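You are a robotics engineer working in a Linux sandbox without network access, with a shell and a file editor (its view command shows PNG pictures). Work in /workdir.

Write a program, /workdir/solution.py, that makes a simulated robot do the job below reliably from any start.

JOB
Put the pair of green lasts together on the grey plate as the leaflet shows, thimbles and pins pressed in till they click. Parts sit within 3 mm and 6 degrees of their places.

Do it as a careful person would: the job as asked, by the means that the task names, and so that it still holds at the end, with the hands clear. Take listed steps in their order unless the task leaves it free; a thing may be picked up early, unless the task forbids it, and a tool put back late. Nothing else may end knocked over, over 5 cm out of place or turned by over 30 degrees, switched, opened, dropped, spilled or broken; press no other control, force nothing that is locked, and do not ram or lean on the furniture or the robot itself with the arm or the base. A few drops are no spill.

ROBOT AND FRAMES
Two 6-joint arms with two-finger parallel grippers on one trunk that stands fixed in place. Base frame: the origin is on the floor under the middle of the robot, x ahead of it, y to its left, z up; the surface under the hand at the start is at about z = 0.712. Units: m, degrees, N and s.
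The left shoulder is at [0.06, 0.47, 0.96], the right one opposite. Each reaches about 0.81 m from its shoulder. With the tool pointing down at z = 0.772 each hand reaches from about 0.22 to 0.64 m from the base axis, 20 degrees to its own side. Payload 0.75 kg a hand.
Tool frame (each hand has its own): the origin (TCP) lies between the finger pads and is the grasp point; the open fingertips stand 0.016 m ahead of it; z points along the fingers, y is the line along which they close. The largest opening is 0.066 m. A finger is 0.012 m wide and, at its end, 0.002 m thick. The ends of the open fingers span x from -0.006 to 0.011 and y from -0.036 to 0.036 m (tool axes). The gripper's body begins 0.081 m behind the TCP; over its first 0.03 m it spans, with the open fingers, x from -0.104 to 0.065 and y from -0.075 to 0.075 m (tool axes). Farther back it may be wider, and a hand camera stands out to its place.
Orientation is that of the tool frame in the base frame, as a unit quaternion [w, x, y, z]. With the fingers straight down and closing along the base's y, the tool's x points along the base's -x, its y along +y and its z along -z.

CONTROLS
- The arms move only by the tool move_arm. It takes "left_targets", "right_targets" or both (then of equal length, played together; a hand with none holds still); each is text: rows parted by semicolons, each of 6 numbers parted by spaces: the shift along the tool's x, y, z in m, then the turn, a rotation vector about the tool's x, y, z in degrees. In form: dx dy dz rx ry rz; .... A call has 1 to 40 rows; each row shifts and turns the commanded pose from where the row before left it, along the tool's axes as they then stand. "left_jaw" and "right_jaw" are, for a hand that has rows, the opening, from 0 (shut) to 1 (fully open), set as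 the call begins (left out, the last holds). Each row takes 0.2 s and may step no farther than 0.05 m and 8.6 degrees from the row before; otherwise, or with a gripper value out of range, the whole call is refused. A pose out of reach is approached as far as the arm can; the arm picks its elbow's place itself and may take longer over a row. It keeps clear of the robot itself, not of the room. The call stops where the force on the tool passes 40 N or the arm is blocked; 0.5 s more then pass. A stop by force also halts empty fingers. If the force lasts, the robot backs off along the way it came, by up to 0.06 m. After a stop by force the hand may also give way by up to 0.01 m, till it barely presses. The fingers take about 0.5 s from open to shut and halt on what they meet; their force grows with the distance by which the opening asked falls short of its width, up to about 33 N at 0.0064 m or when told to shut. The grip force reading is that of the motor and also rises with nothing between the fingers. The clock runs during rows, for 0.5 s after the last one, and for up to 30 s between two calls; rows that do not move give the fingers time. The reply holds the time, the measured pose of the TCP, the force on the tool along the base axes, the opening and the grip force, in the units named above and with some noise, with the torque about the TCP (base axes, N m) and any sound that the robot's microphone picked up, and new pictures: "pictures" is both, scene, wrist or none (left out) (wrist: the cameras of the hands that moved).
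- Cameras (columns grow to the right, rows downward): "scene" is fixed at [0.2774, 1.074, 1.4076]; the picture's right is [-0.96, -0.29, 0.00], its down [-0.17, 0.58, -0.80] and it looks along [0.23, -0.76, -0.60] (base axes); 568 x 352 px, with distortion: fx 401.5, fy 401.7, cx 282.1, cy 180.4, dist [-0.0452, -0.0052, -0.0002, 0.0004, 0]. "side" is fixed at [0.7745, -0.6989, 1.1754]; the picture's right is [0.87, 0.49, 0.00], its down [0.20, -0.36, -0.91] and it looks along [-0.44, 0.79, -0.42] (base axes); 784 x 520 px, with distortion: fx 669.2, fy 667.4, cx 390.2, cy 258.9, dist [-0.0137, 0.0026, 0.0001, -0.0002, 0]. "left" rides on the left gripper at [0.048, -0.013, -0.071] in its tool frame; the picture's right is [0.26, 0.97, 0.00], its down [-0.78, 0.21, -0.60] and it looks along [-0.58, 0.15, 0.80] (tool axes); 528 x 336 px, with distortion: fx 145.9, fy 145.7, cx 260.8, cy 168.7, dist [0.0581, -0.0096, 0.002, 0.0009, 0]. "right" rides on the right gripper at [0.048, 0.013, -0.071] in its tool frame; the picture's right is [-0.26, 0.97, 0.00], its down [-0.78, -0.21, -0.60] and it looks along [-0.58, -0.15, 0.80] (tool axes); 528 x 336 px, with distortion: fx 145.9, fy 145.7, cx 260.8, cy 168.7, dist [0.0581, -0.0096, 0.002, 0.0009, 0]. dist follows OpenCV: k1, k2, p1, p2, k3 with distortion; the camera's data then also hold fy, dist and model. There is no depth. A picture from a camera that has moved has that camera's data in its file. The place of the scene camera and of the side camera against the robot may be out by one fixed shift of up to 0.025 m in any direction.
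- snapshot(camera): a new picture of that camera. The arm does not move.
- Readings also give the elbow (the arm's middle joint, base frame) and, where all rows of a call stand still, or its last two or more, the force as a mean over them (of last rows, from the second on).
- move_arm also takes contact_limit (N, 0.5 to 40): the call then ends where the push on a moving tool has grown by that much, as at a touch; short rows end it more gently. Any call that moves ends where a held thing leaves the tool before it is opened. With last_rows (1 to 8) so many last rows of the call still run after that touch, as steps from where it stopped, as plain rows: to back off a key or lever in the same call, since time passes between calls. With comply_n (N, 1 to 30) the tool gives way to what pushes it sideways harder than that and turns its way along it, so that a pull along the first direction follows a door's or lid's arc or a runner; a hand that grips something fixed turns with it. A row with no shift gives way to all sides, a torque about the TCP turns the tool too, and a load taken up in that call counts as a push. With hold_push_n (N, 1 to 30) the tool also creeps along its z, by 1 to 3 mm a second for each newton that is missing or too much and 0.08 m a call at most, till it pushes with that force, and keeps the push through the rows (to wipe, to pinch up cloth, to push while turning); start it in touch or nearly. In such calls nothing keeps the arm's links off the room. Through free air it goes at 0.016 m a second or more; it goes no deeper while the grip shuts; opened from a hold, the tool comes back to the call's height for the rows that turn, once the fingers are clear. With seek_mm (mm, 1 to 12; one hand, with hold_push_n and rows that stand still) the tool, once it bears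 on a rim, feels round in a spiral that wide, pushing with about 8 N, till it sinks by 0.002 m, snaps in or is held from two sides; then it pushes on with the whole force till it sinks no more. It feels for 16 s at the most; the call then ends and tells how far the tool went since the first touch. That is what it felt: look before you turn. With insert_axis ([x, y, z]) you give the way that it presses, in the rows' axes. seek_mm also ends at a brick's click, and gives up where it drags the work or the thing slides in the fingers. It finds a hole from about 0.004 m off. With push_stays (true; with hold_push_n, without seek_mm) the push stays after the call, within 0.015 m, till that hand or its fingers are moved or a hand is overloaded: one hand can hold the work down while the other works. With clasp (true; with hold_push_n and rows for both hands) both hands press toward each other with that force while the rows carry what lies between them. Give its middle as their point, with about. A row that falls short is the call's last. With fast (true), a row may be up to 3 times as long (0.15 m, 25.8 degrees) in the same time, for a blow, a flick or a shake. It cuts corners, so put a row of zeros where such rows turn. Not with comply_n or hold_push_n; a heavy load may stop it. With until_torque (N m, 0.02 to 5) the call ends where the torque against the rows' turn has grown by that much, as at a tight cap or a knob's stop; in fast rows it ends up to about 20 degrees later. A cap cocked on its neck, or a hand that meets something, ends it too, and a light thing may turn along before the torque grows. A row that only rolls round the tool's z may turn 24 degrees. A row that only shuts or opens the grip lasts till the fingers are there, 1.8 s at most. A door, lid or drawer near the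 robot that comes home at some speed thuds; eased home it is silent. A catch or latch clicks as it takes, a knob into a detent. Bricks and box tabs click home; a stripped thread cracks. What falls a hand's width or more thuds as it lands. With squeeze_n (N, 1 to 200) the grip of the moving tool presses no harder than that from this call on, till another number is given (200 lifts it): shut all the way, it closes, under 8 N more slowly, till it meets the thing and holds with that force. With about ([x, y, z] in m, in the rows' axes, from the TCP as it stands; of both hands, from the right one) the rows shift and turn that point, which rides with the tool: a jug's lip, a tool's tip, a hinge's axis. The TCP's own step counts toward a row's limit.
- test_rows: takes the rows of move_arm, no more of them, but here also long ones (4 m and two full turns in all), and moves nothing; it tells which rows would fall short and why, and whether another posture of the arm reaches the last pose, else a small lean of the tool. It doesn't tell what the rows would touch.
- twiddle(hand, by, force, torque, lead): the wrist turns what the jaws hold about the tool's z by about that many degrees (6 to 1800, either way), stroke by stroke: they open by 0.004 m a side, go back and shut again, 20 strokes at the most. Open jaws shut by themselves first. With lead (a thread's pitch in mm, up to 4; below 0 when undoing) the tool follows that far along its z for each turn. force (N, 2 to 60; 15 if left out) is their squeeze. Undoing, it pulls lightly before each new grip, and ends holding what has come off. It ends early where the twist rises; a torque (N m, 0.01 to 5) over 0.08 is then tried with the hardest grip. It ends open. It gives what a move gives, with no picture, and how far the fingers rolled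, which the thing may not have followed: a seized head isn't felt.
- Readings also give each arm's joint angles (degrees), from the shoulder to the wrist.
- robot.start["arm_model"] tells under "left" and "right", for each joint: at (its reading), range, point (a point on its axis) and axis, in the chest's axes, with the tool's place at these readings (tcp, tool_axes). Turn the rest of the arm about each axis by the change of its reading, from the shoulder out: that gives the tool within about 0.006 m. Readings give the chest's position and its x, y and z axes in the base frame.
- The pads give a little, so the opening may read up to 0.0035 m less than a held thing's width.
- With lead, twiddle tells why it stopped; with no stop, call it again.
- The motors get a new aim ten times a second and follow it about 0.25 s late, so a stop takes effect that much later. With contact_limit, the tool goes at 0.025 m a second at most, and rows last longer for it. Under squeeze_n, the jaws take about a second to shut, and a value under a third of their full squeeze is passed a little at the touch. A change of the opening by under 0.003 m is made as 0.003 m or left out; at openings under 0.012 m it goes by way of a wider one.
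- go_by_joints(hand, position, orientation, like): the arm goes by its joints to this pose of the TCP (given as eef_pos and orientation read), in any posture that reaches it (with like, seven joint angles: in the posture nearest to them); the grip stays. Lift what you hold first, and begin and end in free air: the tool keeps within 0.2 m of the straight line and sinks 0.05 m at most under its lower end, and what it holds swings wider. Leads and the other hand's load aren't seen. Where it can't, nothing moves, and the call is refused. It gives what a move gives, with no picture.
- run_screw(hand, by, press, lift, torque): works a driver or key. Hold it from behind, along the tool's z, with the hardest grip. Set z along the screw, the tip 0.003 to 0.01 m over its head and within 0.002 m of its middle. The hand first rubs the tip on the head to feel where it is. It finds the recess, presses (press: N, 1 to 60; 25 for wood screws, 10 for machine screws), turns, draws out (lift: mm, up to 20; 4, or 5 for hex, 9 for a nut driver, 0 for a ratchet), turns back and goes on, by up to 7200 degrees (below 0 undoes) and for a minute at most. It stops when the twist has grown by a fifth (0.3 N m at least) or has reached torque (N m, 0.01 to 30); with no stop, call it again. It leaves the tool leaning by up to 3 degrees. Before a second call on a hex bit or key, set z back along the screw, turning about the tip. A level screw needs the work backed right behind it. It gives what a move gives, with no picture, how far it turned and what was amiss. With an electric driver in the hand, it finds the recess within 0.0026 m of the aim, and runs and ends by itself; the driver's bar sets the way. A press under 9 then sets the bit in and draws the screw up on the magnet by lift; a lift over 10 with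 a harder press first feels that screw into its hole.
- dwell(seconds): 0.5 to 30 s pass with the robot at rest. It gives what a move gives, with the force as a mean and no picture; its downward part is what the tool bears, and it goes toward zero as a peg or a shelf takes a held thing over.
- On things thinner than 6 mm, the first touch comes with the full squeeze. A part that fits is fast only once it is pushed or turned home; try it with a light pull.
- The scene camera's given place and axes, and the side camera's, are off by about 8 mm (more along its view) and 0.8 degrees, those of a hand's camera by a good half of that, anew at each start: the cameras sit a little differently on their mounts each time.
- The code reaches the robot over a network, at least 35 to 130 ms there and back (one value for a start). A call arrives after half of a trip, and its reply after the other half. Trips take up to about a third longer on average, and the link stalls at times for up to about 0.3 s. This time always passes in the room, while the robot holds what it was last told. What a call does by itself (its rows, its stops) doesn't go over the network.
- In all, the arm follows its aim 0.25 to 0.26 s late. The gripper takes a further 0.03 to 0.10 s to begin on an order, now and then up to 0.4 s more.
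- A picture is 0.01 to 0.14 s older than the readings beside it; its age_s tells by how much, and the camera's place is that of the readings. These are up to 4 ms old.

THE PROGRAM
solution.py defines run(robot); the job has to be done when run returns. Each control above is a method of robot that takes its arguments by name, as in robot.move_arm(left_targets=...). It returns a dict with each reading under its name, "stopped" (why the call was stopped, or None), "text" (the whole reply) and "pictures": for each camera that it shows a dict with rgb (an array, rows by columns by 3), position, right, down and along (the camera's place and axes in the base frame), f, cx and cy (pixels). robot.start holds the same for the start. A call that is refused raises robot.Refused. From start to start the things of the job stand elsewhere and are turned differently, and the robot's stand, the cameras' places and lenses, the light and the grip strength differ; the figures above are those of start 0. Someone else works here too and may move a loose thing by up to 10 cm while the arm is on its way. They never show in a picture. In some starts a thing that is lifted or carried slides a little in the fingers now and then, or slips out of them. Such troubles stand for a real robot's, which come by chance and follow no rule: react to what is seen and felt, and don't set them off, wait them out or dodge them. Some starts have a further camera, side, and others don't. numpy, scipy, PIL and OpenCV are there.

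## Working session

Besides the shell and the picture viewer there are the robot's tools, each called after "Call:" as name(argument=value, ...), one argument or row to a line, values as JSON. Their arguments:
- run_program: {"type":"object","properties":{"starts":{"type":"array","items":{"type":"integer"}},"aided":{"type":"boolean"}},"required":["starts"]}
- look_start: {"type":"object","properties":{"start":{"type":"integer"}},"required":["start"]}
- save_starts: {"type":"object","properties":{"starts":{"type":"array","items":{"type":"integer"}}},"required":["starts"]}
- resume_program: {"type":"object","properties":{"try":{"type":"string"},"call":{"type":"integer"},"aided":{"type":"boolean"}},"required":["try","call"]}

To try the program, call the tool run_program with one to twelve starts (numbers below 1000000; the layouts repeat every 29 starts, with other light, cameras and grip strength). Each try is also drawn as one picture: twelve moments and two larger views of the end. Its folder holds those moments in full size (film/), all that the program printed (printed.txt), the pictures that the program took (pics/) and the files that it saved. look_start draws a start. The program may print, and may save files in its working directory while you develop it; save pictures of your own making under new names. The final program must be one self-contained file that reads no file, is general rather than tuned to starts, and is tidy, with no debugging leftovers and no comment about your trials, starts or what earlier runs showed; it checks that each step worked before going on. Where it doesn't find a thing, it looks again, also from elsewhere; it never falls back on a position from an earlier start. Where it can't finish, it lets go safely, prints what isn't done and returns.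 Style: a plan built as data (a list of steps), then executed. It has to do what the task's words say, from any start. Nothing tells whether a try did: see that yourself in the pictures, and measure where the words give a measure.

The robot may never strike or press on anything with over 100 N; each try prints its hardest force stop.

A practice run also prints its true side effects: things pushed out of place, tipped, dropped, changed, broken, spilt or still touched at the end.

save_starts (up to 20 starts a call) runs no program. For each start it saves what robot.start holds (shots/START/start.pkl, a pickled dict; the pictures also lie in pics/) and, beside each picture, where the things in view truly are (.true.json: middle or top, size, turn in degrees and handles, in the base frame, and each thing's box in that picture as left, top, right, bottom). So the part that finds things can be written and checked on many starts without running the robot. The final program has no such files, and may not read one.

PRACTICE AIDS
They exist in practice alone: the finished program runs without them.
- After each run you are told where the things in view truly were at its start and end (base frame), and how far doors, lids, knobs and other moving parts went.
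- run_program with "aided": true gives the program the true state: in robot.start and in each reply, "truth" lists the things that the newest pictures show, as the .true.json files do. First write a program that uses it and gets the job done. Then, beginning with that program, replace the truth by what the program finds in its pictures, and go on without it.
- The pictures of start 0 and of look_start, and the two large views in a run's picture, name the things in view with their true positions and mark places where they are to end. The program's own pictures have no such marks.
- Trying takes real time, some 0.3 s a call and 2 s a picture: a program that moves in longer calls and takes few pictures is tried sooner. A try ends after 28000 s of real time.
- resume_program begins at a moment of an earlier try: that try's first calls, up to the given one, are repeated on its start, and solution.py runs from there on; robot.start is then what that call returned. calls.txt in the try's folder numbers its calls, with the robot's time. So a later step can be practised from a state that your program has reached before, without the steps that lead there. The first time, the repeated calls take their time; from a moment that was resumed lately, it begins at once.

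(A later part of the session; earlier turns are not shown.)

View /workdir/tmp/a.png

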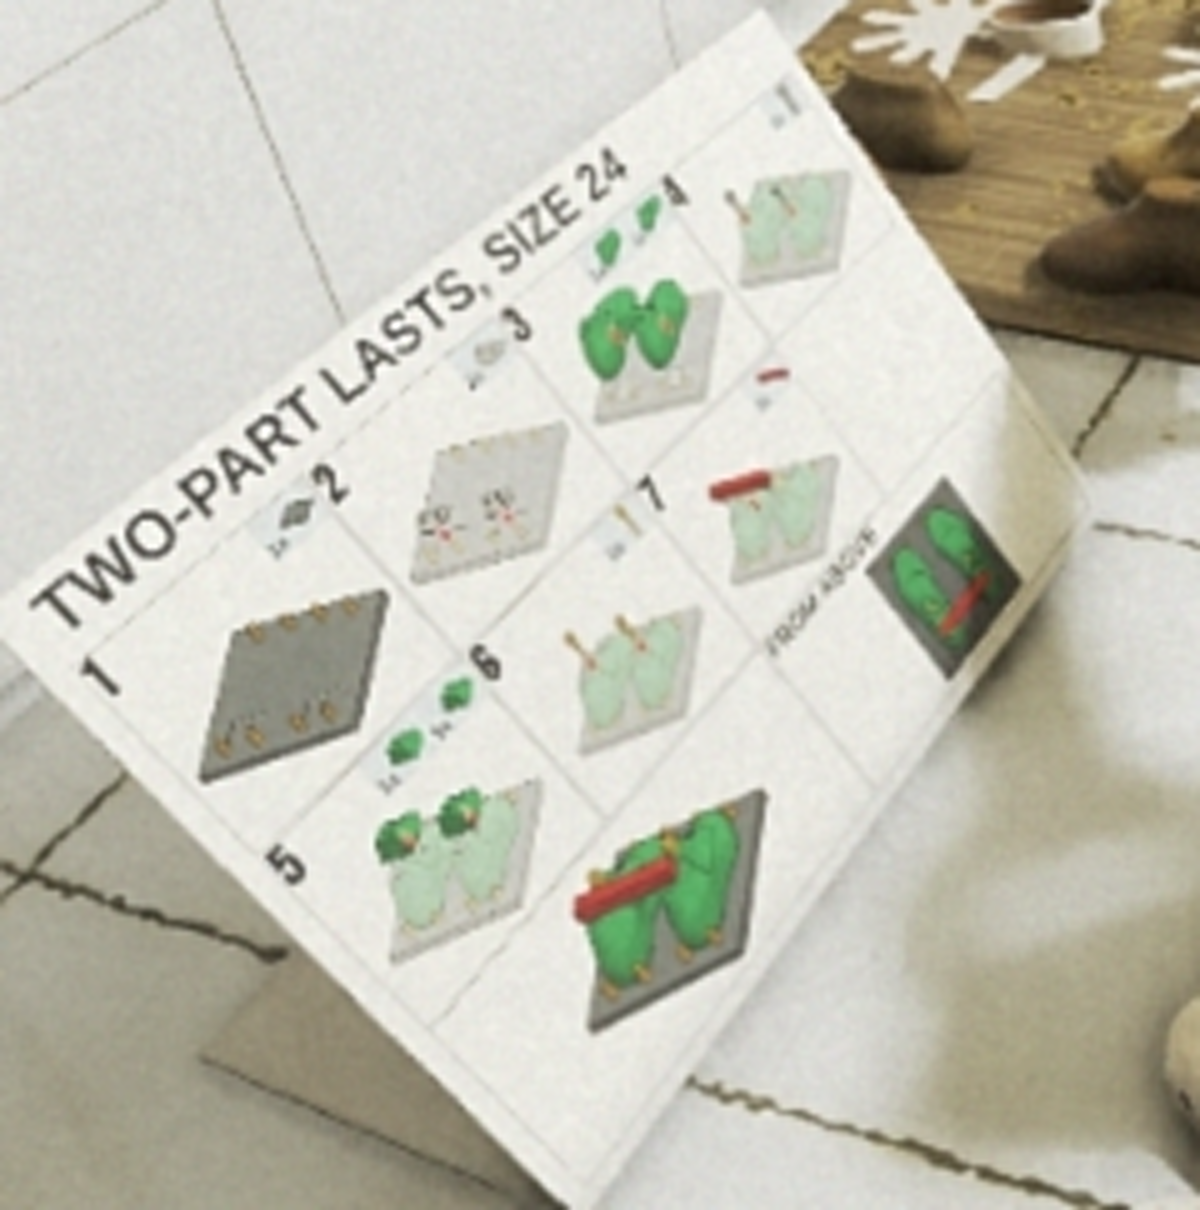

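View /workdir/tmp/b.png

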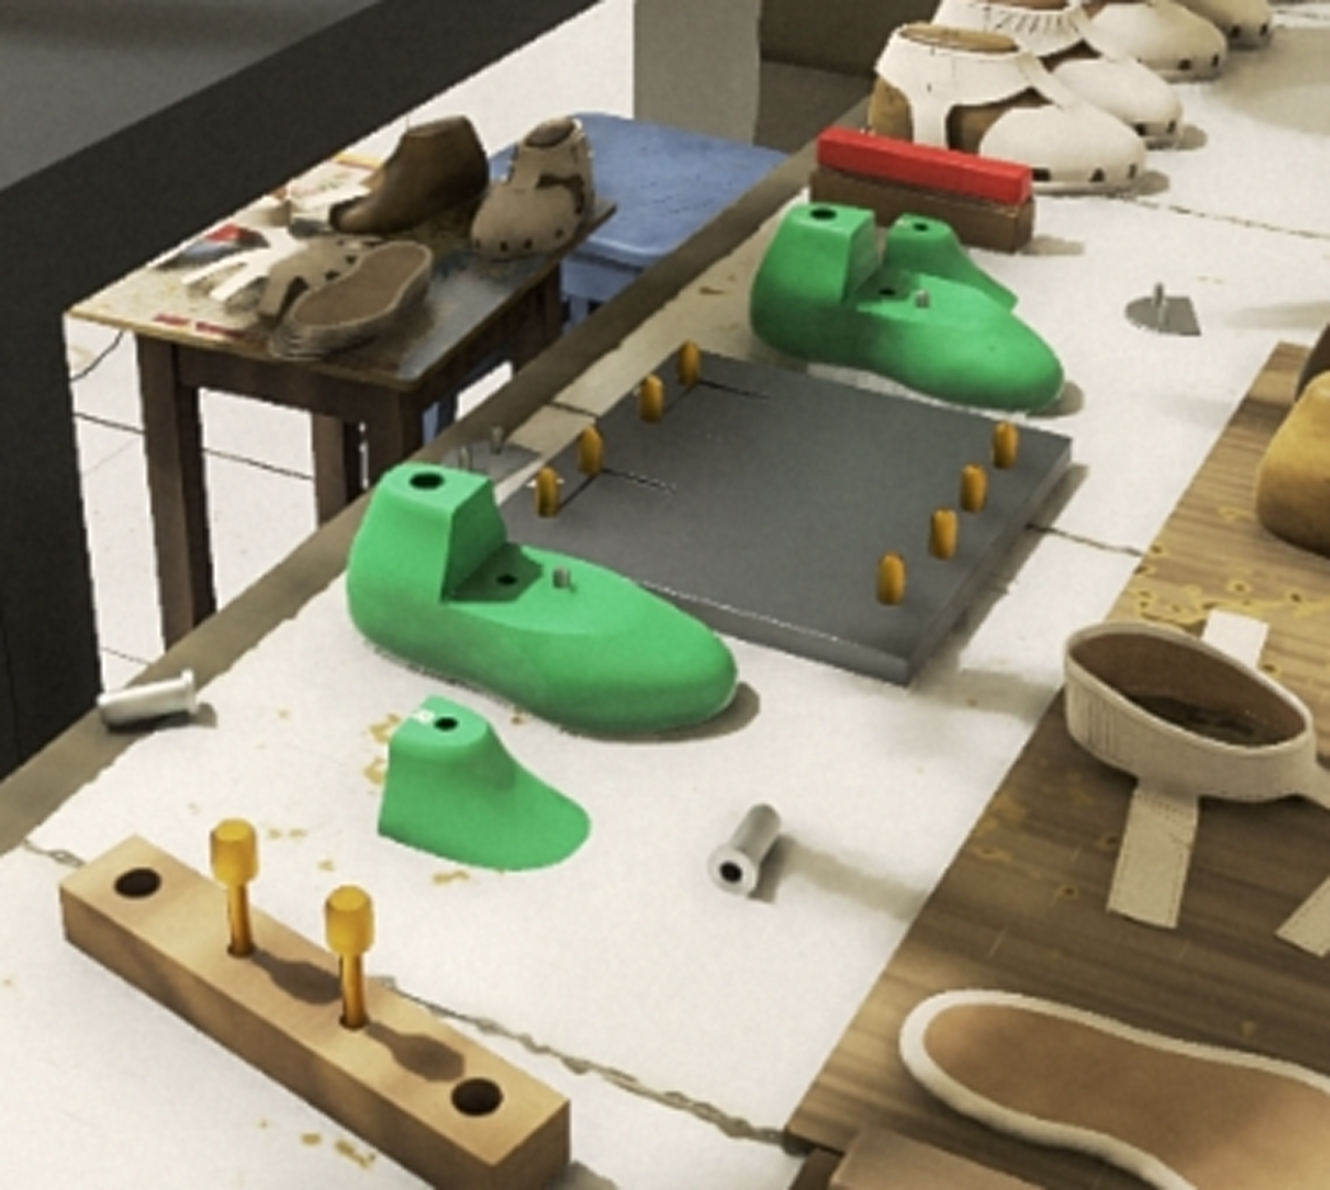

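```bash
cd /workdir; cat > tmp/lay.py <<'E'
import json,glob,pickle
for s in range(29):
    th={}
    for f in glob.glob(f'shots/{s}/pics/*.true.json'):
        for t in json.load(open(f))['things']:
            if 'size' in t: th[(t['name'],tuple(t['centre']))]=t
    d=pickle.load(open(f'shots/{s}/start.pkl','rb'))
    print('== start',s,list(d['pictures']),d['left_eef_pos'],d['right_eef_pos'],d['chest position'],d['chest axes'][0])
    for k in sorted(th):
        t=th[k]
        if s<4: print('   ',t['name'],t['centre'],t['size'],t['yaw'],t['tilt'],t['foot_top_z'])
    if s>=4: print('   ','; '.join(f"{''.join(w[:2] for w in th[k]['name'].split())} {th[k]['centre'][0]:.3f},{th[k]['centre'][1]:.3f},{th[k]['yaw']:.0f}"+(f"/{th[k]['tilt']}" if th[k]['tilt'] else '') for k in sorted(th)), 'z',[th[k]['foot_top_z'][0] for k in th if k[0]=='pairing plate'])
E
python3 tmp/lay.py
```

```text
== start 0 ['scene', 'right', 'left', 'side'] [0.3213, 0.1494, 1.0382] [0.3312, -0.1259, 0.9867] [-0.0001, 0.0001, 0.9601] [1.0, -0.0004, 0.0]
    brass pin [0.437, -0.306, 0.745] [0.013, 0.013, 0.059] -101.0 0 [0.716, 0.775]
    brass pin [0.48, -0.314, 0.745] [0.013, 0.013, 0.059] -101.0 0 [0.716, 0.775]
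    heel plate [0.333, -0.005, 0.718] [0.032, 0.04, 0.013] -8.0 0 [0.712, 0.725]
    heel plate [0.535, 0.26, 0.718] [0.032, 0.04, 0.013] 24.0 0 [0.712, 0.725]
    left instep block [0.445, 0.239, 0.727] [0.062, 0.047, 0.031] 3.0 0 [0.712, 0.743]
    left last body [0.449, 0.161, 0.744] [0.145, 0.06, 0.063] 1.0 0 [0.712, 0.775]
    pair tie [0.4, 0.308, 0.734] [0.108, 0.016, 0.036] -2.0 0 [0.716, 0.752]
    pairing plate [0.454, 0.02, 0.727] [0.18, 0.176, 0.03] -90.0 0 [0.712, 0.742]
    pin rack [0.459, -0.31, 0.723] [0.03, 0.17, 0.022] -101.0 0 [0.712, 0.734]
    right instep block [0.457, -0.199, 0.727] [0.062, 0.047, 0.031] 1.0 0 [0.712, 0.743]
    right last body [0.422, -0.118, 0.744] [0.145, 0.06, 0.063] 1.0 0 [0.712, 0.775]
    right shoe last [0.407, 0.403, 0.748] [0.145, 0.06, 0.063] -2.0 0 [0.717, 0.78]
    steel thimble [0.324, -0.207, 0.719] [0.016, 0.016, 0.032] 143.0 86 [0.707, 0.73]
    steel thimble [0.533, -0.179, 0.719] [0.016, 0.016, 0.032] 14.0 86 [0.707, 0.73]
    tie rest [0.4, 0.308, 0.723] [0.11, 0.026, 0.022] -2.0 0 [0.712, 0.734]
== start 1 ['scene', 'right', 'left', 'side'] [0.4149, 0.2222, 0.9562] [0.3344, -0.1168, 1.0022] [-0.0, -0.0001, 0.96] [1.0, 0.0, 0.0]
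    brass pin [0.332, -0.275, 0.745] [0.013, 0.013, 0.059] -90.0 0 [0.716, 0.775]
    brass pin [0.376, -0.275, 0.745] [0.013, 0.013, 0.059] -90.0 0 [0.716, 0.775]
    heel plate [0.242, -0.218, 0.718] [0.032, 0.04, 0.013] -160.0 0 [0.712, 0.725]
    heel plate [0.416, 0.197, 0.718] [0.032, 0.04, 0.013] 13.0 0 [0.712, 0.725]
    left instep block [0.304, 0.252, 0.727] [0.062, 0.047, 0.031] 0.0 0 [0.712, 0.743]
    left last body [0.306, 0.177, 0.744] [0.145, 0.06, 0.063] 3.0 0 [0.712, 0.775]
    left shoe last [0.59, 0.089, 0.749] [0.145, 0.06, 0.063] -3.0 0 [0.718, 0.781]
    pair tie [0.373, 0.32, 0.734] [0.108, 0.016, 0.036] -7.0 0 [0.716, 0.752]
    right instep block [0.324, -0.213, 0.727] [0.062, 0.047, 0.031] 1.0 0 [0.712, 0.743]
    right last body [0.375, -0.129, 0.744] [0.145, 0.06, 0.063] 6.0 0 [0.712, 0.775]
    right shoe last [0.307, 0.403, 0.748] [0.145, 0.06, 0.063] -2.0 0 [0.717, 0.78]
    right shoe last [0.585, 0.181, 0.749] [0.145, 0.06, 0.063] 3.0 0 [0.718, 0.781]
    steel thimble [0.243, -0.124, 0.719] [0.016, 0.016, 0.032] -148.0 86 [0.707, 0.73]
    steel thimble [0.267, -0.339, 0.719] [0.016, 0.016, 0.032] 91.0 86 [0.707, 0.73]
    tie rest [0.373, 0.32, 0.723] [0.11, 0.026, 0.022] -7.0 0 [0.712, 0.734]
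== start 2 ['scene', 'right', 'left', 'side'] [0.4283, 0.3144, 1.0304] [0.2869, -0.0361, 0.9217] [-0.0, -0.0001, 0.9601] [1.0, -0.0004, 0.0]
    brass pin [0.451, -0.18, 0.745] [0.013, 0.013, 0.059] -85.0 0 [0.716, 0.775]
    brass pin [0.494, -0.177, 0.745] [0.013, 0.013, 0.059] -85.0 0 [0.716, 0.775]
    heel plate [0.383, -0.284, 0.718] [0.032, 0.04, 0.013] 112.0 0 [0.712, 0.725]
    heel plate [0.432, 0.351, 0.718] [0.032, 0.04, 0.013] -136.0 0 [0.712, 0.725]
    left instep block [0.347, 0.371, 0.727] [0.062, 0.047, 0.031] 10.0 0 [0.712, 0.743]
    left last body [0.442, 0.272, 0.744] [0.145, 0.06, 0.063] -6.0 0 [0.712, 0.775]
    pair tie [0.466, 0.409, 0.734] [0.108, 0.016, 0.036] 5.0 0 [0.716, 0.752]
    pairing plate [0.454, 0.12, 0.727] [0.18, 0.176, 0.03] -90.0 0 [0.712, 0.742]
    pin rack [0.473, -0.178, 0.723] [0.03, 0.17, 0.022] -85.0 0 [0.712, 0.734]
    right instep block [0.395, -0.085, 0.727] [0.062, 0.047, 0.031] 14.0 0 [0.712, 0.743]
    right last body [0.486, -0.062, 0.743] [0.145, 0.06, 0.063] 95.0 0 [0.712, 0.775]
    right shoe last [0.407, 0.503, 0.748] [0.145, 0.06, 0.063] -2.0 0 [0.717, 0.78]
    steel thimble [0.373, -0.01, 0.719] [0.016, 0.016, 0.032] 120.0 86 [0.707, 0.73]
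    steel thimble [0.485, -0.239, 0.719] [0.016, 0.016, 0.032] -80.0 86 [0.707, 0.73]
    tie rest [0.466, 0.409, 0.723] [0.11, 0.026, 0.022] 5.0 0 [0.712, 0.734]
== start 3 ['scene', 'right', 'left', 'side'] [0.4404, 0.2832, 0.9614] [0.3349, -0.1165, 1.0337] [-0.0001, 0.0001, 0.96] [1.0, -0.0004, 0.0]
    brass pin [0.457, -0.267, 0.745] [0.013, 0.013, 0.059] -90.0 0 [0.716, 0.775]
    brass pin [0.501, -0.267, 0.745] [0.013, 0.013, 0.059] -90.0 0 [0.716, 0.775]
    heel plate [0.483, -0.145, 0.718] [0.032, 0.04, 0.013] 170.0 0 [0.712, 0.725]
    heel plate [0.532, 0.302, 0.718] [0.032, 0.04, 0.013] 38.0 0 [0.712, 0.725]
    left instep block [0.367, 0.307, 0.727] [0.062, 0.047, 0.031] -5.0 0 [0.712, 0.743]
    left last body [0.432, 0.222, 0.744] [0.145, 0.06, 0.063] -8.0 0 [0.712, 0.775]
    pair tie [0.449, 0.364, 0.734] [0.108, 0.016, 0.036] -1.0 0 [0.716, 0.752]
    pairing plate [0.454, 0.07, 0.727] [0.18, 0.176, 0.03] -90.0 0 [0.712, 0.742]
    right instep block [0.383, -0.161, 0.727] [0.062, 0.047, 0.031] 1.0 0 [0.712, 0.743]
    right last body [0.46, -0.068, 0.744] [0.145, 0.06, 0.063] 1.0 0 [0.712, 0.775]
    right lasted sandal [0.407, 0.451, 0.747] [0.153, 0.073, 0.07] -2.0 0 [0.712, 0.782]
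    right shoe last [0.407, 0.453, 0.748] [0.145, 0.06, 0.063] -2.0 0 [0.717, 0.78]
    steel thimble [0.337, -0.236, 0.719] [0.016, 0.016, 0.032] -152.0 86 [0.707, 0.73]
    steel thimble [0.42, -0.358, 0.719] [0.016, 0.016, 0.032] 112.0 86 [0.707, 0.73]
    tie rest [0.449, 0.364, 0.723] [0.11, 0.026, 0.022] -1.0 0 [0.712, 0.734]
== start 4 ['scene', 'right', 'left', 'side'] [0.3201, 0.1518, 1.0159] [0.3885, -0.1547, 0.9655] [0.0, 0.0, 0.9601] [1.0, -0.0004, 0.0]
    brpi 0.332,-0.275,-90; brpi 0.376,-0.275,-90; hepl 0.265,-0.109,165; hepl 0.370,0.257,-9; leinbl 0.295,0.276,18; lelabo 0.301,0.176,4; pati 0.415,0.331,0; papl 0.354,0.020,-90; pira 0.354,-0.275,-90; riin 0.580,-0.230,0/180; riinbl 0.424,-0.380,-14; rilabo 0.389,-0.143,-1; stth 0.251,-0.210,169/86; stth 0.350,-0.219,159/86; tire 0.415,0.331,0 z [0.712]
== start 5 ['scene', 'right', 'left', 'side'] [0.3507, 0.0471, 0.963] [0.4181, -0.3357, 0.9733] [-0.0001, -0.0, 0.9599] [1.0, -0.0004, 0.0]
    brpi 0.389,-0.410,-85; brpi 0.433,-0.406,-85; hepl 0.291,0.067,39; hepl 0.461,-0.327,-94; leinbl 0.443,0.159,4; lelabo 0.421,0.077,4; pati 0.377,0.226,6; papl 0.404,-0.080,-90; pira 0.411,-0.408,-85; riin 0.630,-0.330,0/180; riinbl 0.288,-0.303,-91; rilabo 0.404,-0.231,0; stth 0.383,-0.313,172/86; stth 0.395,-0.524,-152/86; tire 0.377,0.226,6 z [0.712]
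== start 6 ['scene', 'right', 'left', 'side'] [0.3913, 0.1472, 0.9674] [0.3763, -0.1807, 0.9705] [-0.0, 0.0001, 0.9601] [1.0, -0.0004, 0.0]
    brpi 0.379,-0.329,-89; brpi 0.423,-0.328,-89; hepl 0.439,-0.409,120; hepl 0.460,0.195,-2; leinbl 0.310,0.182,-77; lelabo 0.431,0.125,-2; pati 0.366,0.262,11; papl 0.404,-0.030,-90; pira 0.401,-0.329,-89; riinbl 0.365,-0.256,2; rilabo 0.367,-0.178,6; rishla 0.357,0.353,-2; stth 0.287,-0.400,-95/86; stth 0.316,-0.436,98/86; tire 0.366,0.262,11 z [0.712]
== start 7 ['scene', 'right', 'left', 'side'] [0.3659, 0.2014, 0.9649] [0.3263, -0.1372, 1.0321] [-0.0, 0.0001, 0.9601] [1.0, -0.0004, 0.0]
    brpi 0.389,-0.241,-88; brpi 0.433,-0.240,-88; hepl 0.519,0.287,-144; hepl 0.540,-0.213,-47; leinbl 0.419,0.246,15; lelabo 0.444,0.164,-3; pati 0.421,0.312,-6; papl 0.454,0.020,-90; riinbl 0.507,-0.316,-80; rilabo 0.464,-0.124,-174; rilasa 0.407,0.401,-2; rishla 0.407,0.403,-2; stth 0.343,-0.169,157/86; stth 0.443,-0.337,127/86; tire 0.421,0.312,-6 z [0.712]
== start 8 ['scene', 'right', 'left', 'side'] [0.3686, 0.1965, 0.9666] [0.3456, -0.0767, 0.9861] [0.0001, 0.0001, 0.9601] [1.0, -0.0004, 0.0]
    brpi 0.412,-0.212,-88; brpi 0.456,-0.210,-88; hepl 0.314,-0.336,55; hepl 0.389,0.295,147; leinbl 0.291,0.231,99; lelabo 0.410,0.216,-2; pati 0.403,0.364,2; papl 0.404,0.070,-90; pira 0.434,-0.211,-88; riinbl 0.453,-0.290,-149; rilabo 0.380,-0.106,9; rishla 0.357,0.453,-2; stth 0.270,-0.175,85/86; stth 0.337,-0.269,-113/86; tire 0.403,0.364,2 z [0.712]
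== start 9 ['scene', 'right', 'left', 'side'] [0.3685, 0.199, 0.9903] [0.279, -0.0771, 1.0471] [-0.0001, -0.0001, 0.9601] [1.0, -0.0004, 0.0]
    brpi 0.411,-0.290,-88; brpi 0.455,-0.289,-88; hepl 0.523,0.237,35; hepl 0.540,-0.189,-20; leinbl 0.378,0.250,1; lelabo 0.438,0.162,2; pati 0.468,0.314,5; papl 0.454,0.020,-90; riinbl 0.555,-0.376,97; rilabo 0.415,-0.127,0; rilasa 0.407,0.401,-2; rishla 0.407,0.403,-2; stth 0.390,-0.193,172/86; stth 0.455,-0.412,-173/86; tire 0.468,0.314,5 z [0.712]
== start 10 ['scene', 'right', 'left', 'side'] [0.3316, 0.1245, 1.0044] [0.4076, -0.2171, 0.9518] [0.0, 0.0001, 0.9601] [1.0, -0.0004, 0.0]
    brpi 0.382,-0.325,-90; brpi 0.426,-0.325,-90; hepl 0.311,-0.164,-70; hepl 0.446,0.210,-65; leinbl 0.345,0.233,11; lelabo 0.436,0.125,11; pati 0.470,0.269,0; papl 0.404,-0.030,-90; pira 0.404,-0.325,-90; riin 0.630,-0.280,0/180; riinbl 0.337,-0.403,48; rilabo 0.433,-0.226,19; stth 0.307,-0.250,118/86; stth 0.408,-0.405,-141/85 z [0.712]
== start 11 ['scene', 'right', 'left', 'side'] [0.3882, 0.1544, 0.9815] [0.3855, -0.1616, 0.9582] [0.0001, 0.0, 0.9601] [1.0, -0.0004, 0.0]
    brpi 0.332,-0.275,-90; brpi 0.376,-0.275,-90; hepl 0.438,-0.220,-11; hepl 0.452,0.287,-169; leinbl 0.384,0.250,2; lelabo 0.365,0.175,2; leshla 0.590,0.089,-3; pati 0.278,0.302,-1; papl 0.354,0.020,-90; pira 0.354,-0.275,-90; riinbl 0.329,-0.351,138; rilabo 0.300,-0.161,16; rishla 0.585,0.181,3; stth 0.244,-0.260,155/86; stth 0.425,-0.125,-114/86; tire 0.278,0.302,-1 z [0.712]
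== start 12 ['scene', 'right', 'left', 'side'] [0.3756, 0.2642, 0.9945] [0.2829, -0.0631, 1.047] [0.0001, 0.0001, 0.9602] [1.0, 0.0, 0.0]
    brpi 0.347,-0.242,-89; brpi 0.391,-0.241,-89; hepl 0.451,0.310,93; hepl 0.504,-0.193,10; leinbl 0.287,0.326,-108; lelabo 0.414,0.221,-12; pati 0.448,0.369,4; papl 0.404,0.070,-90; riinbl 0.421,-0.174,14; rilabo 0.402,-0.074,-3; rilasa 0.357,0.451,-2; rishla 0.357,0.453,-2; stth 0.319,-0.332,119/86; stth 0.390,-0.334,-92/86; tire 0.448,0.369,4 z [0.712]
== start 13 ['scene', 'right', 'left', 'side'] [0.3269, 0.136, 0.9926] [0.3546, -0.2217, 0.9888] [0.0, -0.0001, 0.96] [1.0, -0.0004, 0.0]
    brpi 0.423,-0.322,-92; brpi 0.467,-0.324,-92; hepl 0.320,0.078,-76; hepl 0.417,-0.243,56; leinbl 0.434,0.204,5; lelabo 0.459,0.128,3; pati 0.480,0.273,7; papl 0.454,-0.030,-90; pira 0.445,-0.323,-92; riinbl 0.496,-0.452,-26; rilabo 0.469,-0.167,1; rishla 0.407,0.353,-2; stth 0.344,-0.258,-147/86; stth 0.346,-0.191,106/86; tire 0.480,0.273,7 z [0.712]
== start 14 ['scene', 'right', 'left', 'side'] [0.3225, 0.1466, 1.0331] [0.3295, -0.1296, 0.9916] [0.0001, 0.0, 0.9599] [1.0, 0.0, 0.0]
    brpi 0.382,-0.275,-90; brpi 0.426,-0.275,-90; hepl 0.289,0.282,-31; hepl 0.438,-0.411,153; leinbl 0.281,0.182,94; lelabo 0.413,0.198,-8; pati 0.388,0.315,11; papl 0.404,0.020,-90; pira 0.404,-0.275,-90; riinbl 0.354,-0.212,0; rilabo 0.405,-0.137,5; rishla 0.357,0.403,-2; stth 0.419,-0.242,-120/86; stth 0.511,-0.222,138/86; tire 0.388,0.315,11 z [0.712]
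== start 15 ['scene', 'right', 'left', 'side'] [0.3634, 0.3492, 1.0262] [0.2887, -0.0131, 0.9917] [0.0001, 0.0001, 0.9599] [1.0, -0.0004, 0.0]
    brpi 0.400,-0.188,-100; brpi 0.443,-0.195,-100; hepl 0.273,-0.074,-51; hepl 0.428,0.351,121; leinbl 0.351,0.349,9; lelabo 0.416,0.269,1; pati 0.409,0.421,13; papl 0.404,0.120,-90; riinbl 0.406,-0.113,14; rilabo 0.404,-0.031,0; rilasa 0.357,0.501,-2; rishla 0.357,0.503,-2; stth 0.331,-0.127,122/86; stth 0.411,-0.278,-141/86; tire 0.409,0.421,13 z [0.712]
== start 16 ['scene', 'right', 'left', 'side'] [0.3992, 0.1239, 0.9504] [0.3751, -0.1843, 1.0085] [-0.0001, -0.0001, 0.9601] [1.0, -0.0004, 0.0]
    brpi 0.387,-0.326,-88; brpi 0.431,-0.325,-88; hepl 0.298,-0.184,-63; hepl 0.500,0.238,-6; leinbl 0.311,0.196,77; lelabo 0.366,0.111,-2; pati 0.348,0.270,2; papl 0.404,-0.030,-90; riinbl 0.354,-0.262,0; rilabo 0.417,-0.183,-4; rishla 0.357,0.353,-2; rishla 0.635,0.131,3; stth 0.466,-0.378,-122/86; stth 0.486,-0.420,-103/86; tire 0.348,0.270,2 z [0.712]
== start 17 ['scene', 'right', 'left', 'side'] [0.3975, 0.2845, 0.9527] [0.3436, -0.0865, 1.0148] [-0.0, 0.0001, 0.9599] [1.0, -0.0004, 0.0]
    brpi 0.416,-0.251,-93; brpi 0.460,-0.254,-93; hepl 0.346,0.215,-91; hepl 0.379,-0.190,-74; leinbl 0.348,0.334,1; lelabo 0.483,0.233,160; pati 0.455,0.354,17; riinbl 0.387,-0.325,-89; rilabo 0.396,-0.084,-179; rilasa 0.407,0.451,-2; rishla 0.407,0.453,-2; stth 0.515,-0.136,156/86; stth 0.524,-0.066,-155/86; tire 0.455,0.354,17 z []
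== start 18 ['scene', 'right', 'left', 'side'] [0.3416, 0.0926, 1.0273] [0.3734, -0.1887, 1.0237] [-0.0001, 0.0, 0.9601] [1.0, -0.0004, 0.0]
    brpi 0.432,-0.375,-90; brpi 0.476,-0.375,-90; hepl 0.510,0.161,27; hepl 0.546,-0.319,34; leinbl 0.423,0.161,5; lelabo 0.465,0.080,-1; pati 0.488,0.224,4; papl 0.454,-0.080,-90; pira 0.454,-0.375,-90; riinbl 0.424,-0.310,22; rilabo 0.475,-0.225,2; rishla 0.407,0.303,-2; stth 0.340,-0.358,-91/86; stth 0.573,-0.449,180/86; tire 0.488,0.224,4 z [0.712]
== start 19 ['scene', 'right', 'left', 'side'] [0.4581, 0.3037, 0.9966] [0.2834, -0.0616, 1.0158] [-0.0001, -0.0, 0.9601] [1.0, 0.0, 0.0]
    brpi 0.282,-0.225,-90; brpi 0.326,-0.225,-90; hepl 0.213,-0.294,-66; hepl 0.372,0.283,-16; leinbl 0.266,0.295,4; lelabo 0.259,0.213,180; leshla 0.540,0.139,-3; pati 0.271,0.381,1; papl 0.304,0.070,-90; pira 0.304,-0.225,-90; riinbl 0.212,-0.161,17; rilabo 0.323,-0.075,-2; rishla 0.535,0.231,3; stth 0.350,-0.323,113/86; stth 0.378,-0.269,-158/86; tire 0.271,0.381,1 z [0.712]
== start 20 ['scene', 'right', 'left', 'side'] [0.3775, 0.18, 0.9732] [0.3389, -0.1017, 1.003] [0.0, -0.0, 0.9599] [1.0, 0.0, 0.0]
    brpi 0.437,-0.269,-92; brpi 0.480,-0.271,-92; hepl 0.363,0.250,-24; hepl 0.398,-0.366,73; leinbl 0.468,0.250,-172; lelabo 0.452,0.163,2; pati 0.466,0.322,7; papl 0.454,0.020,-90; riinbl 0.447,-0.203,-7; rilabo 0.439,-0.123,4; rilasa 0.407,0.401,-2; rishla 0.407,0.403,-2; stth 0.323,-0.127,-150/86; stth 0.553,-0.107,80/86; tire 0.466,0.322,7 z [0.712]
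== start 21 ['scene', 'right', 'left', 'side'] [0.365, 0.204, 0.9558] [0.3275, -0.1343, 1.0471] [-0.0001, 0.0, 0.9599] [1.0, -0.0004, 0.0]
    brpi 0.397,-0.274,-85; brpi 0.441,-0.271,-85; hepl 0.310,-0.345,-65; hepl 0.486,0.253,-92; leinbl 0.292,0.260,68; lelabo 0.401,0.164,175; pati 0.495,0.319,6; papl 0.404,0.020,-90; riinbl 0.281,-0.201,-88; rilabo 0.448,-0.164,-35; rilasa 0.357,0.401,-2; rishla 0.357,0.403,-2; stth 0.303,-0.405,-100/86; stth 0.521,-0.342,-83/86; tire 0.495,0.319,6 z [0.712]
== start 22 ['scene', 'right', 'left', 'side'] [0.3504, 0.0527, 1.0322] [0.4358, -0.3333, 0.9985] [-0.0, -0.0, 0.96] [1.0, -0.0004, 0.0]
    brpi 0.382,-0.375,-90; brpi 0.426,-0.375,-90; hepl 0.291,-0.272,-81; hepl 0.446,0.148,67; lacr 0.640,-0.445,0; leinbl 0.362,0.158,-1; lelabo 0.431,0.067,3; pati 0.395,0.219,-8; papl 0.404,-0.080,-90; pira 0.404,-0.375,-90; riin 0.630,-0.330,0/180; riinbl 0.406,-0.314,10; rilabo 0.426,-0.230,6; stth 0.324,-0.451,147/86; stth 0.428,-0.430,134/86; tire 0.395,0.219,-8 z [0.712]
== start 23 ['scene', 'right', 'left', 'side'] [0.4738, 0.3331, 1.0013] [0.4025, -0.1123, 0.966] [0.0002, 0.0, 0.96] [1.0, -0.0004, 0.0]
    brpi 0.382,-0.215,-100; brpi 0.425,-0.223,-100; hepl 0.292,0.196,180; hepl 0.294,-0.070,-59; le 0.590,0.540,-90; leinbl 0.321,0.297,166; lelabo 0.428,0.215,-1; pati 0.362,0.361,4; papl 0.404,0.070,-90; pira 0.403,-0.219,-100; riinbl 0.492,-0.314,4; rilabo 0.434,-0.093,4; rishla 0.357,0.453,-2; stth 0.327,-0.157,-149/86; stth 0.497,-0.160,-79/86; tire 0.362,0.361,4 z [0.712]
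== start 24 ['scene', 'right', 'left', 'side'] [0.4338, 0.2408, 0.9494] [0.3424, -0.0894, 0.9968] [-0.0, 0.0, 0.96] [1.0, -0.0004, 0.0]
    brpi 0.339,-0.224,-95; brpi 0.382,-0.228,-95; hepl 0.303,-0.307,-63; hepl 0.367,0.288,72; leinbl 0.267,0.249,-171; lelabo 0.403,0.218,-179; leshla 0.590,0.139,-3; pati 0.322,0.349,12; papl 0.354,0.070,-90; pira 0.360,-0.226,-95; riinbl 0.449,-0.096,-87; rilabo 0.295,-0.070,-178; rishla 0.586,0.231,3; stth 0.301,-0.140,133/86; stth 0.471,0.021,-179/86; tire 0.322,0.349,12 z [0.712]
== start 25 ['scene', 'right', 'left', 'side'] [0.3674, 0.1997, 1.0228] [0.3467, -0.0707, 0.9625] [0.0, -0.0002, 0.96] [1.0, -0.0004, 0.0]
    brpi 0.454,-0.217,-75; brpi 0.497,-0.206,-75; hepl 0.336,-0.174,48; hepl 0.549,0.303,-92; leinbl 0.346,0.298,63; lelabo 0.488,0.224,-9; pati 0.539,0.360,3; papl 0.454,0.070,-90; pira 0.475,-0.211,-75; riinbl 0.555,-0.302,-2; rilabo 0.448,-0.076,7; rishla 0.407,0.453,-2; stth 0.328,-0.038,-113/86; stth 0.555,-0.113,146/86; tire 0.539,0.360,3 z [0.712]
== start 26 ['scene', 'right', 'left', 'side'] [0.3497, 0.0587, 1.0277] [0.3985, -0.2929, 1.0316] [-0.0001, 0.0001, 0.9599] [1.0, -0.0004, 0.0]
    brpi 0.468,-0.361,-98; brpi 0.511,-0.367,-98; hepl 0.372,-0.157,46; hepl 0.603,0.130,95; leinbl 0.509,0.153,15; lelabo 0.480,0.066,5; pati 0.529,0.223,-9; papl 0.504,-0.080,-90; pira 0.489,-0.364,-98; riinbl 0.568,-0.506,-176; rilabo 0.480,-0.267,-14; rishla 0.457,0.303,-2; stth 0.497,-0.449,-87/86; stth 0.603,-0.251,-131/86; tire 0.529,0.223,-9 z [0.712]
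== start 27 ['scene', 'right', 'left', 'side'] [0.3239, 0.1435, 1.0313] [0.3539, -0.2224, 1.0171] [-0.0, 0.0001, 0.9599] [1.0, -0.0004, 0.0]
    brpi 0.432,-0.325,-90; brpi 0.476,-0.325,-90; hepl 0.415,-0.411,166; hepl 0.427,0.187,-92; leinbl 0.523,0.175,37; lelabo 0.395,0.113,4; pati 0.515,0.275,-9; papl 0.454,-0.030,-90; pira 0.454,-0.325,-90; riinbl 0.464,-0.255,-151; rilabo 0.435,-0.166,0; rilasa 0.407,0.351,-2; rishla 0.407,0.353,-2; stth 0.330,-0.146,154/86; stth 0.535,-0.188,-174/86 z [0.712]
== start 28 ['scene', 'right', 'left', 'side'] [0.3266, 0.1366, 1.0021] [0.3306, -0.1268, 1.0147] [-0.0001, 0.0001, 0.9601] [1.0, -0.0004, 0.0]
    brpi 0.468,-0.281,-86; brpi 0.512,-0.278,-86; hepl 0.598,0.285,-134; hepl 0.600,-0.349,44; leinbl 0.373,0.252,80; lelabo 0.543,0.179,180; pati 0.503,0.300,30; papl 0.504,0.020,-90; pira 0.490,-0.280,-86; riinbl 0.437,-0.204,173; rilabo 0.523,-0.127,-3; rishla 0.457,0.403,-2; stth 0.458,-0.360,-113/86; stth 0.537,-0.350,-174/86; tire 0.503,0.300,30 z [0.712]
```

Call:
look_start(
  start=1,
)

```text
time: 0.0
left_eef_pos: [0.4149, 0.2222, 0.9562]
left_orientation: [-0.006, 0.0, 1.0, 0.003]
left_ft_force: [0.7, -0.2, 0.8]
left_wrist_torque: [0.03, 0.02, -0.02]
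left_opening: 0.066
left_grip_force: 0.1
left_joint angles: [34.8, 17.0, 0.0, 87.2, 0.2, 76.6, 34.7]
left_elbow: [0.1789, 0.387, 1.23]
right_eef_pos: [0.3344, -0.1168, 1.0022]
right_orientation: [-0.004, 0.0, 1.0, -0.005]
right_ft_force: [-1.4, 0.8, -0.1]
right_wrist_torque: [-0.03, -0.01, -0.01]
right_opening: 0.066
right_grip_force: 0.0
right_joint angles: [52.2, 18.3, 0.0, 76.3, 0.1, 86.2, 52.1]
right_elbow: [0.1531, -0.3512, 1.226]
chest position: [-0.0, -0.0001, 0.96]
chest axes: [[1.0, 0.0, 0.0], [0.0, 1.0, 0.0], [0.0, 0.0, 1.0]]
pictures: runs/003_start1/pics/000_scene.png, runs/003_start1/pics/000_right.png, runs/003_start1/pics/000_left.png, runs/003_start1/pics/000_side.png
```

View /workdir/runs/003_start1/pics/000_scene.png

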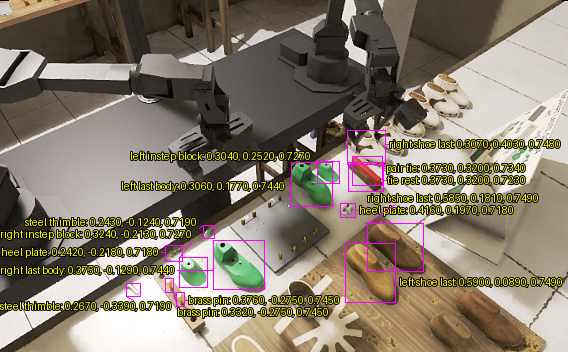

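```bash
cd /workdir; python3 -c "
import cv2,numpy as np
for cam,(w,h),n in (('scene',(568,352),3),('side',(588,390),3)):
  for k,rng in enumerate((range(0,15),range(15,29))):
    ims=[cv2.resize(cv2.imread(f'shots/{s}/pics/000_{cam}.png'),(w,h),interpolation=cv2.INTER_AREA) for s in rng]
    for s,i in zip(rng,ims): cv2.putText(i,str(s),(5,25),0,0.9,(0,0,255),2)
    while len(ims)%n: ims.append(np.zeros_like(ims[0]))
    cv2.imwrite(f'tmp/{cam}{k}.png',np.vstack([np.hstack(ims[i:i+n]) for i in range(0,len(ims),n)]))
import json
for s in range(29):
  for c in ('scene','side'):
    j=json.load(open(f'shots/{s}/pics/000_{c}.json')); print(s,c,j['position'],j['along'],j['f'],cv2.imread(f'shots/{s}/pics/000_{c}.png').shape,end=' | ')
  j=json.load(open(f'shots/{s}/pics/000_left.json')); print(j['f'],j['cx'],j['cy'],j['dist'][:2],cv2.imread(f'shots/{s}/pics/000_left.png').shape)
"
```

```text
0 scene [0.2774, 1.074, 1.4076] [0.2301, -0.7645, -0.6021] 401.5 (352, 568, 3) | 0 side [0.7745, -0.6989, 1.1754] [-0.4437, 0.7937, -0.4161] 669.2 (520, 784, 3) | 145.9 260.8 168.7 [0.0581, -0.0096] (336, 528, 3)
1 scene [0.7999, -0.3758, 1.5503] [-0.5071, 0.4457, -0.7377] 408.0 (352, 568, 3) | 1 side [-0.1318, -1.4854, 1.216] [0.2396, 0.9417, -0.2361] 689.2 (520, 784, 3) | 145.9 260.8 168.7 [0.0581, -0.0096] (336, 528, 3)
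2 scene [0.2997, -0.3802, 1.6697] [0.0408, 0.5129, -0.8575] 298.9 (352, 568, 3) | 2 side [-0.1012, 0.9601, 1.2877] [0.5855, -0.6781, -0.4444] 638.8 (520, 784, 3) | 145.9 260.8 168.7 [0.0581, -0.0096] (336, 528, 3)
3 scene [0.206, 1.1281, 1.3885] [0.2612, -0.7724, -0.5789] 410.1 (352, 568, 3) | 3 side [0.3639, -0.8265, 1.1494] [-0.0193, 0.9138, -0.4056] 616.0 (520, 784, 3) | 145.9 260.8 168.7 [0.0581, -0.0096] (336, 528, 3)
4 scene [-0.1557, 0.7461, 1.653] [0.5092, -0.4789, -0.7151] 424.2 (352, 568, 3) | 4 side [0.2298, 1.1765, 1.1686] [0.1946, -0.8952, -0.401] 689.2 (520, 784, 3) | 145.9 260.8 168.7 [0.0581, -0.0096] (336, 528, 3)
5 scene [-0.3097, 0.8923, 1.7195] [0.5275, -0.6001, -0.6013] 461.8 (352, 568, 3) | 5 side [0.0954, -0.9937, 1.0508] [0.2882, 0.9199, -0.2659] 689.2 (520, 784, 3) | 145.9 260.8 168.7 [0.0581, -0.0096] (336, 528, 3)
6 scene [-0.2839, 0.582, 1.4958] [0.6701, -0.4547, -0.5867] 409.3 (352, 568, 3) | 6 side [0.8899, 0.8291, 1.2375] [-0.5399, -0.7382, -0.4043] 689.2 (520, 784, 3) | 145.9 260.8 168.7 [0.0581, -0.0096] (336, 528, 3)
7 scene [-0.1404, 1.2262, 1.622] [0.4194, -0.6936, -0.5857] 461.8 (352, 568, 3) | 7 side [0.4356, -0.785, 1.181] [-0.1542, 0.8761, -0.4569] 598.1 (520, 784, 3) | 145.9 260.8 168.7 [0.0581, -0.0096] (336, 528, 3)
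8 scene [-0.2763, -0.521, 1.376] [0.6052, 0.5925, -0.5317] 461.8 (352, 568, 3) | 8 side [0.2063, 1.1867, 1.1509] [0.2425, -0.8935, -0.3779] 689.2 (520, 784, 3) | 145.9 260.8 168.7 [0.0581, -0.0096] (336, 528, 3)
9 scene [0.9705, -0.7902, 1.7861] [-0.3708, 0.5851, -0.7213] 461.8 (352, 568, 3) | 9 side [0.2519, 1.0833, 1.2898] [0.2552, -0.8344, -0.4886] 683.1 (520, 784, 3) | 145.9 260.8 168.7 [0.0581, -0.0096] (336, 528, 3)
10 scene [-0.0962, 0.9023, 1.9408] [0.3552, -0.5308, -0.7695] 461.8 (352, 568, 3) | 10 side [0.2375, 1.1104, 1.0987] [0.2137, -0.9271, -0.3081] 689.2 (520, 784, 3) | 145.9 260.8 168.7 [0.0581, -0.0096] (336, 528, 3)
11 scene [0.5899, -0.4714, 1.6515] [-0.2898, 0.4898, -0.8222] 371.0 (352, 568, 3) | 11 side [0.0718, 1.1309, 1.0921] [0.4315, -0.8624, -0.2646] 689.2 (520, 784, 3) | 145.9 260.8 168.7 [0.0581, -0.0096] (336, 528, 3)
12 scene [0.0209, 1.0314, 1.4582] [0.4271, -0.6875, -0.5873] 439.9 (352, 568, 3) | 12 side [0.2969, -0.8138, 1.2065] [-0.0142, 0.8899, -0.4559] 625.7 (520, 784, 3) | 145.9 260.8 168.7 [0.0581, -0.0096] (336, 528, 3)
13 scene [-0.6573, 1.1071, 1.912] [0.5996, -0.5446, -0.5865] 461.8 (352, 568, 3) | 13 side [0.04, 1.0096, 1.0857] [0.4836, -0.8402, -0.2455] 689.2 (520, 784, 3) | 145.9 260.8 168.7 [0.0581, -0.0096] (336, 528, 3)
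14 scene [-0.4307, 0.8598, 1.8238] [0.5683, -0.4596, -0.6825] 461.8 (352, 568, 3) | 14 side [0.1484, 1.1491, 1.0391] [0.3177, -0.9215, -0.2232] 689.2 (520, 784, 3) | 145.9 260.8 168.7 [0.0581, -0.0096] (336, 528, 3)
15 scene [0.7559, -0.2501, 1.6634] [-0.3882, 0.3684, -0.8447] 407.3 (352, 568, 3) | 15 side [-0.0653, 1.1003, 1.218] [0.5828, -0.716, -0.3843] 689.2 (520, 784, 3) | 145.9 260.8 168.7 [0.0581, -0.0096] (336, 528, 3)
16 scene [-0.3628, 0.4661, 1.4903] [0.7323, -0.3475, -0.5857] 384.9 (352, 568, 3) | 16 side [0.2869, -0.8728, 1.0482] [0.0527, 0.9471, -0.3165] 668.7 (520, 784, 3) | 145.9 260.8 168.7 [0.0581, -0.0096] (336, 528, 3)
17 scene [0.7749, -0.5764, 1.3895] [-0.446, 0.6364, -0.6294] 423.0 (352, 568, 3) | 17 side [-0.0695, -1.0703, 1.2494] [0.3068, 0.8839, -0.3529] 689.2 (520, 784, 3) | 145.9 260.8 168.7 [0.0581, -0.0096] (336, 528, 3)
18 scene [0.2967, 0.8899, 1.3946] [0.1879, -0.762, -0.6198] 404.0 (352, 568, 3) | 18 side [-0.6127, -1.2398, 1.5028] [0.6166, 0.6846, -0.3886] 689.2 (520, 784, 3) | 145.9 260.8 168.7 [0.0581, -0.0096] (336, 528, 3)
19 scene [0.4829, -0.9224, 1.632] [-0.191, 0.7353, -0.6502] 461.8 (352, 568, 3) | 19 side [0.4483, -1.4989, 1.3374] [-0.0912, 0.9432, -0.3196] 689.2 (520, 784, 3) | 145.9 260.8 168.7 [0.0581, -0.0096] (336, 528, 3)
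20 scene [0.5893, -0.7109, 1.3893] [-0.2378, 0.7309, -0.6397] 373.8 (352, 568, 3) | 20 side [-0.0364, 0.8963, 1.2741] [0.5348, -0.7022, -0.47] 635.3 (520, 784, 3) | 145.9 260.8 168.7 [0.0581, -0.0096] (336, 528, 3)
21 scene [-0.3569, 0.9086, 1.7486] [0.5583, -0.5339, -0.6351] 461.8 (352, 568, 3) | 21 side [0.1376, 1.0126, 1.2958] [0.3384, -0.8098, -0.4792] 665.7 (520, 784, 3) | 145.9 260.8 168.7 [0.0581, -0.0096] (336, 528, 3)
22 scene [0.8883, 0.0524, 1.6768] [-0.5686, 0.0477, -0.8212] 423.2 (352, 568, 3) | 22 side [-0.0404, -1.1227, 1.4145] [0.2856, 0.8216, -0.4933] 689.2 (520, 784, 3) | 145.9 260.8 168.7 [0.0581, -0.0096] (336, 528, 3)
23 scene [-0.2008, -0.4202, 1.515] [0.5351, 0.5479, -0.643] 461.8 (352, 568, 3) | 23 side [0.0021, 1.0396, 1.2761] [0.4069, -0.7894, -0.4596] 683.1 (520, 784, 3) | 145.9 260.8 168.7 [0.0581, -0.0096] (336, 528, 3)
24 scene [0.0023, 0.9818, 1.4951] [0.3711, -0.6692, -0.6437] 396.6 (352, 568, 3) | 24 side [0.7072, -0.6151, 1.2838] [-0.4588, 0.7126, -0.5307] 650.4 (520, 784, 3) | 145.9 260.8 168.7 [0.0581, -0.0096] (336, 528, 3)
25 scene [0.9641, 0.7206, 1.5349] [-0.5123, -0.4219, -0.748] 357.2 (352, 568, 3) | 25 side [0.3358, -0.7487, 1.1855] [0.071, 0.8903, -0.4498] 619.5 (520, 784, 3) | 145.9 260.8 168.7 [0.0581, -0.0096] (336, 528, 3)
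26 scene [0.9971, 0.4514, 1.6142] [-0.4807, -0.3505, -0.8038] 365.3 (352, 568, 3) | 26 side [0.1291, -1.2617, 1.1956] [0.2872, 0.9089, -0.3023] 689.2 (520, 784, 3) | 145.9 260.8 168.7 [0.0581, -0.0096] (336, 528, 3)
27 scene [-0.0072, 0.8326, 1.3876] [0.5562, -0.5865, -0.5888] 461.8 (352, 568, 3) | 27 side [0.1438, -0.8179, 1.1522] [0.2607, 0.8613, -0.4362] 641.0 (520, 784, 3) | 145.9 260.8 168.7 [0.0581, -0.0096] (336, 528, 3)
28 scene [0.369, -0.7004, 1.4223] [0.0669, 0.739, -0.6704] 348.5 (352, 568, 3) | 28 side [0.1715, 0.9851, 1.192] [0.4068, -0.8348, -0.371] 614.9 (520, 784, 3) | 145.9 260.8 168.7 [0.0581, -0.0096] (336, 528, 3)
```

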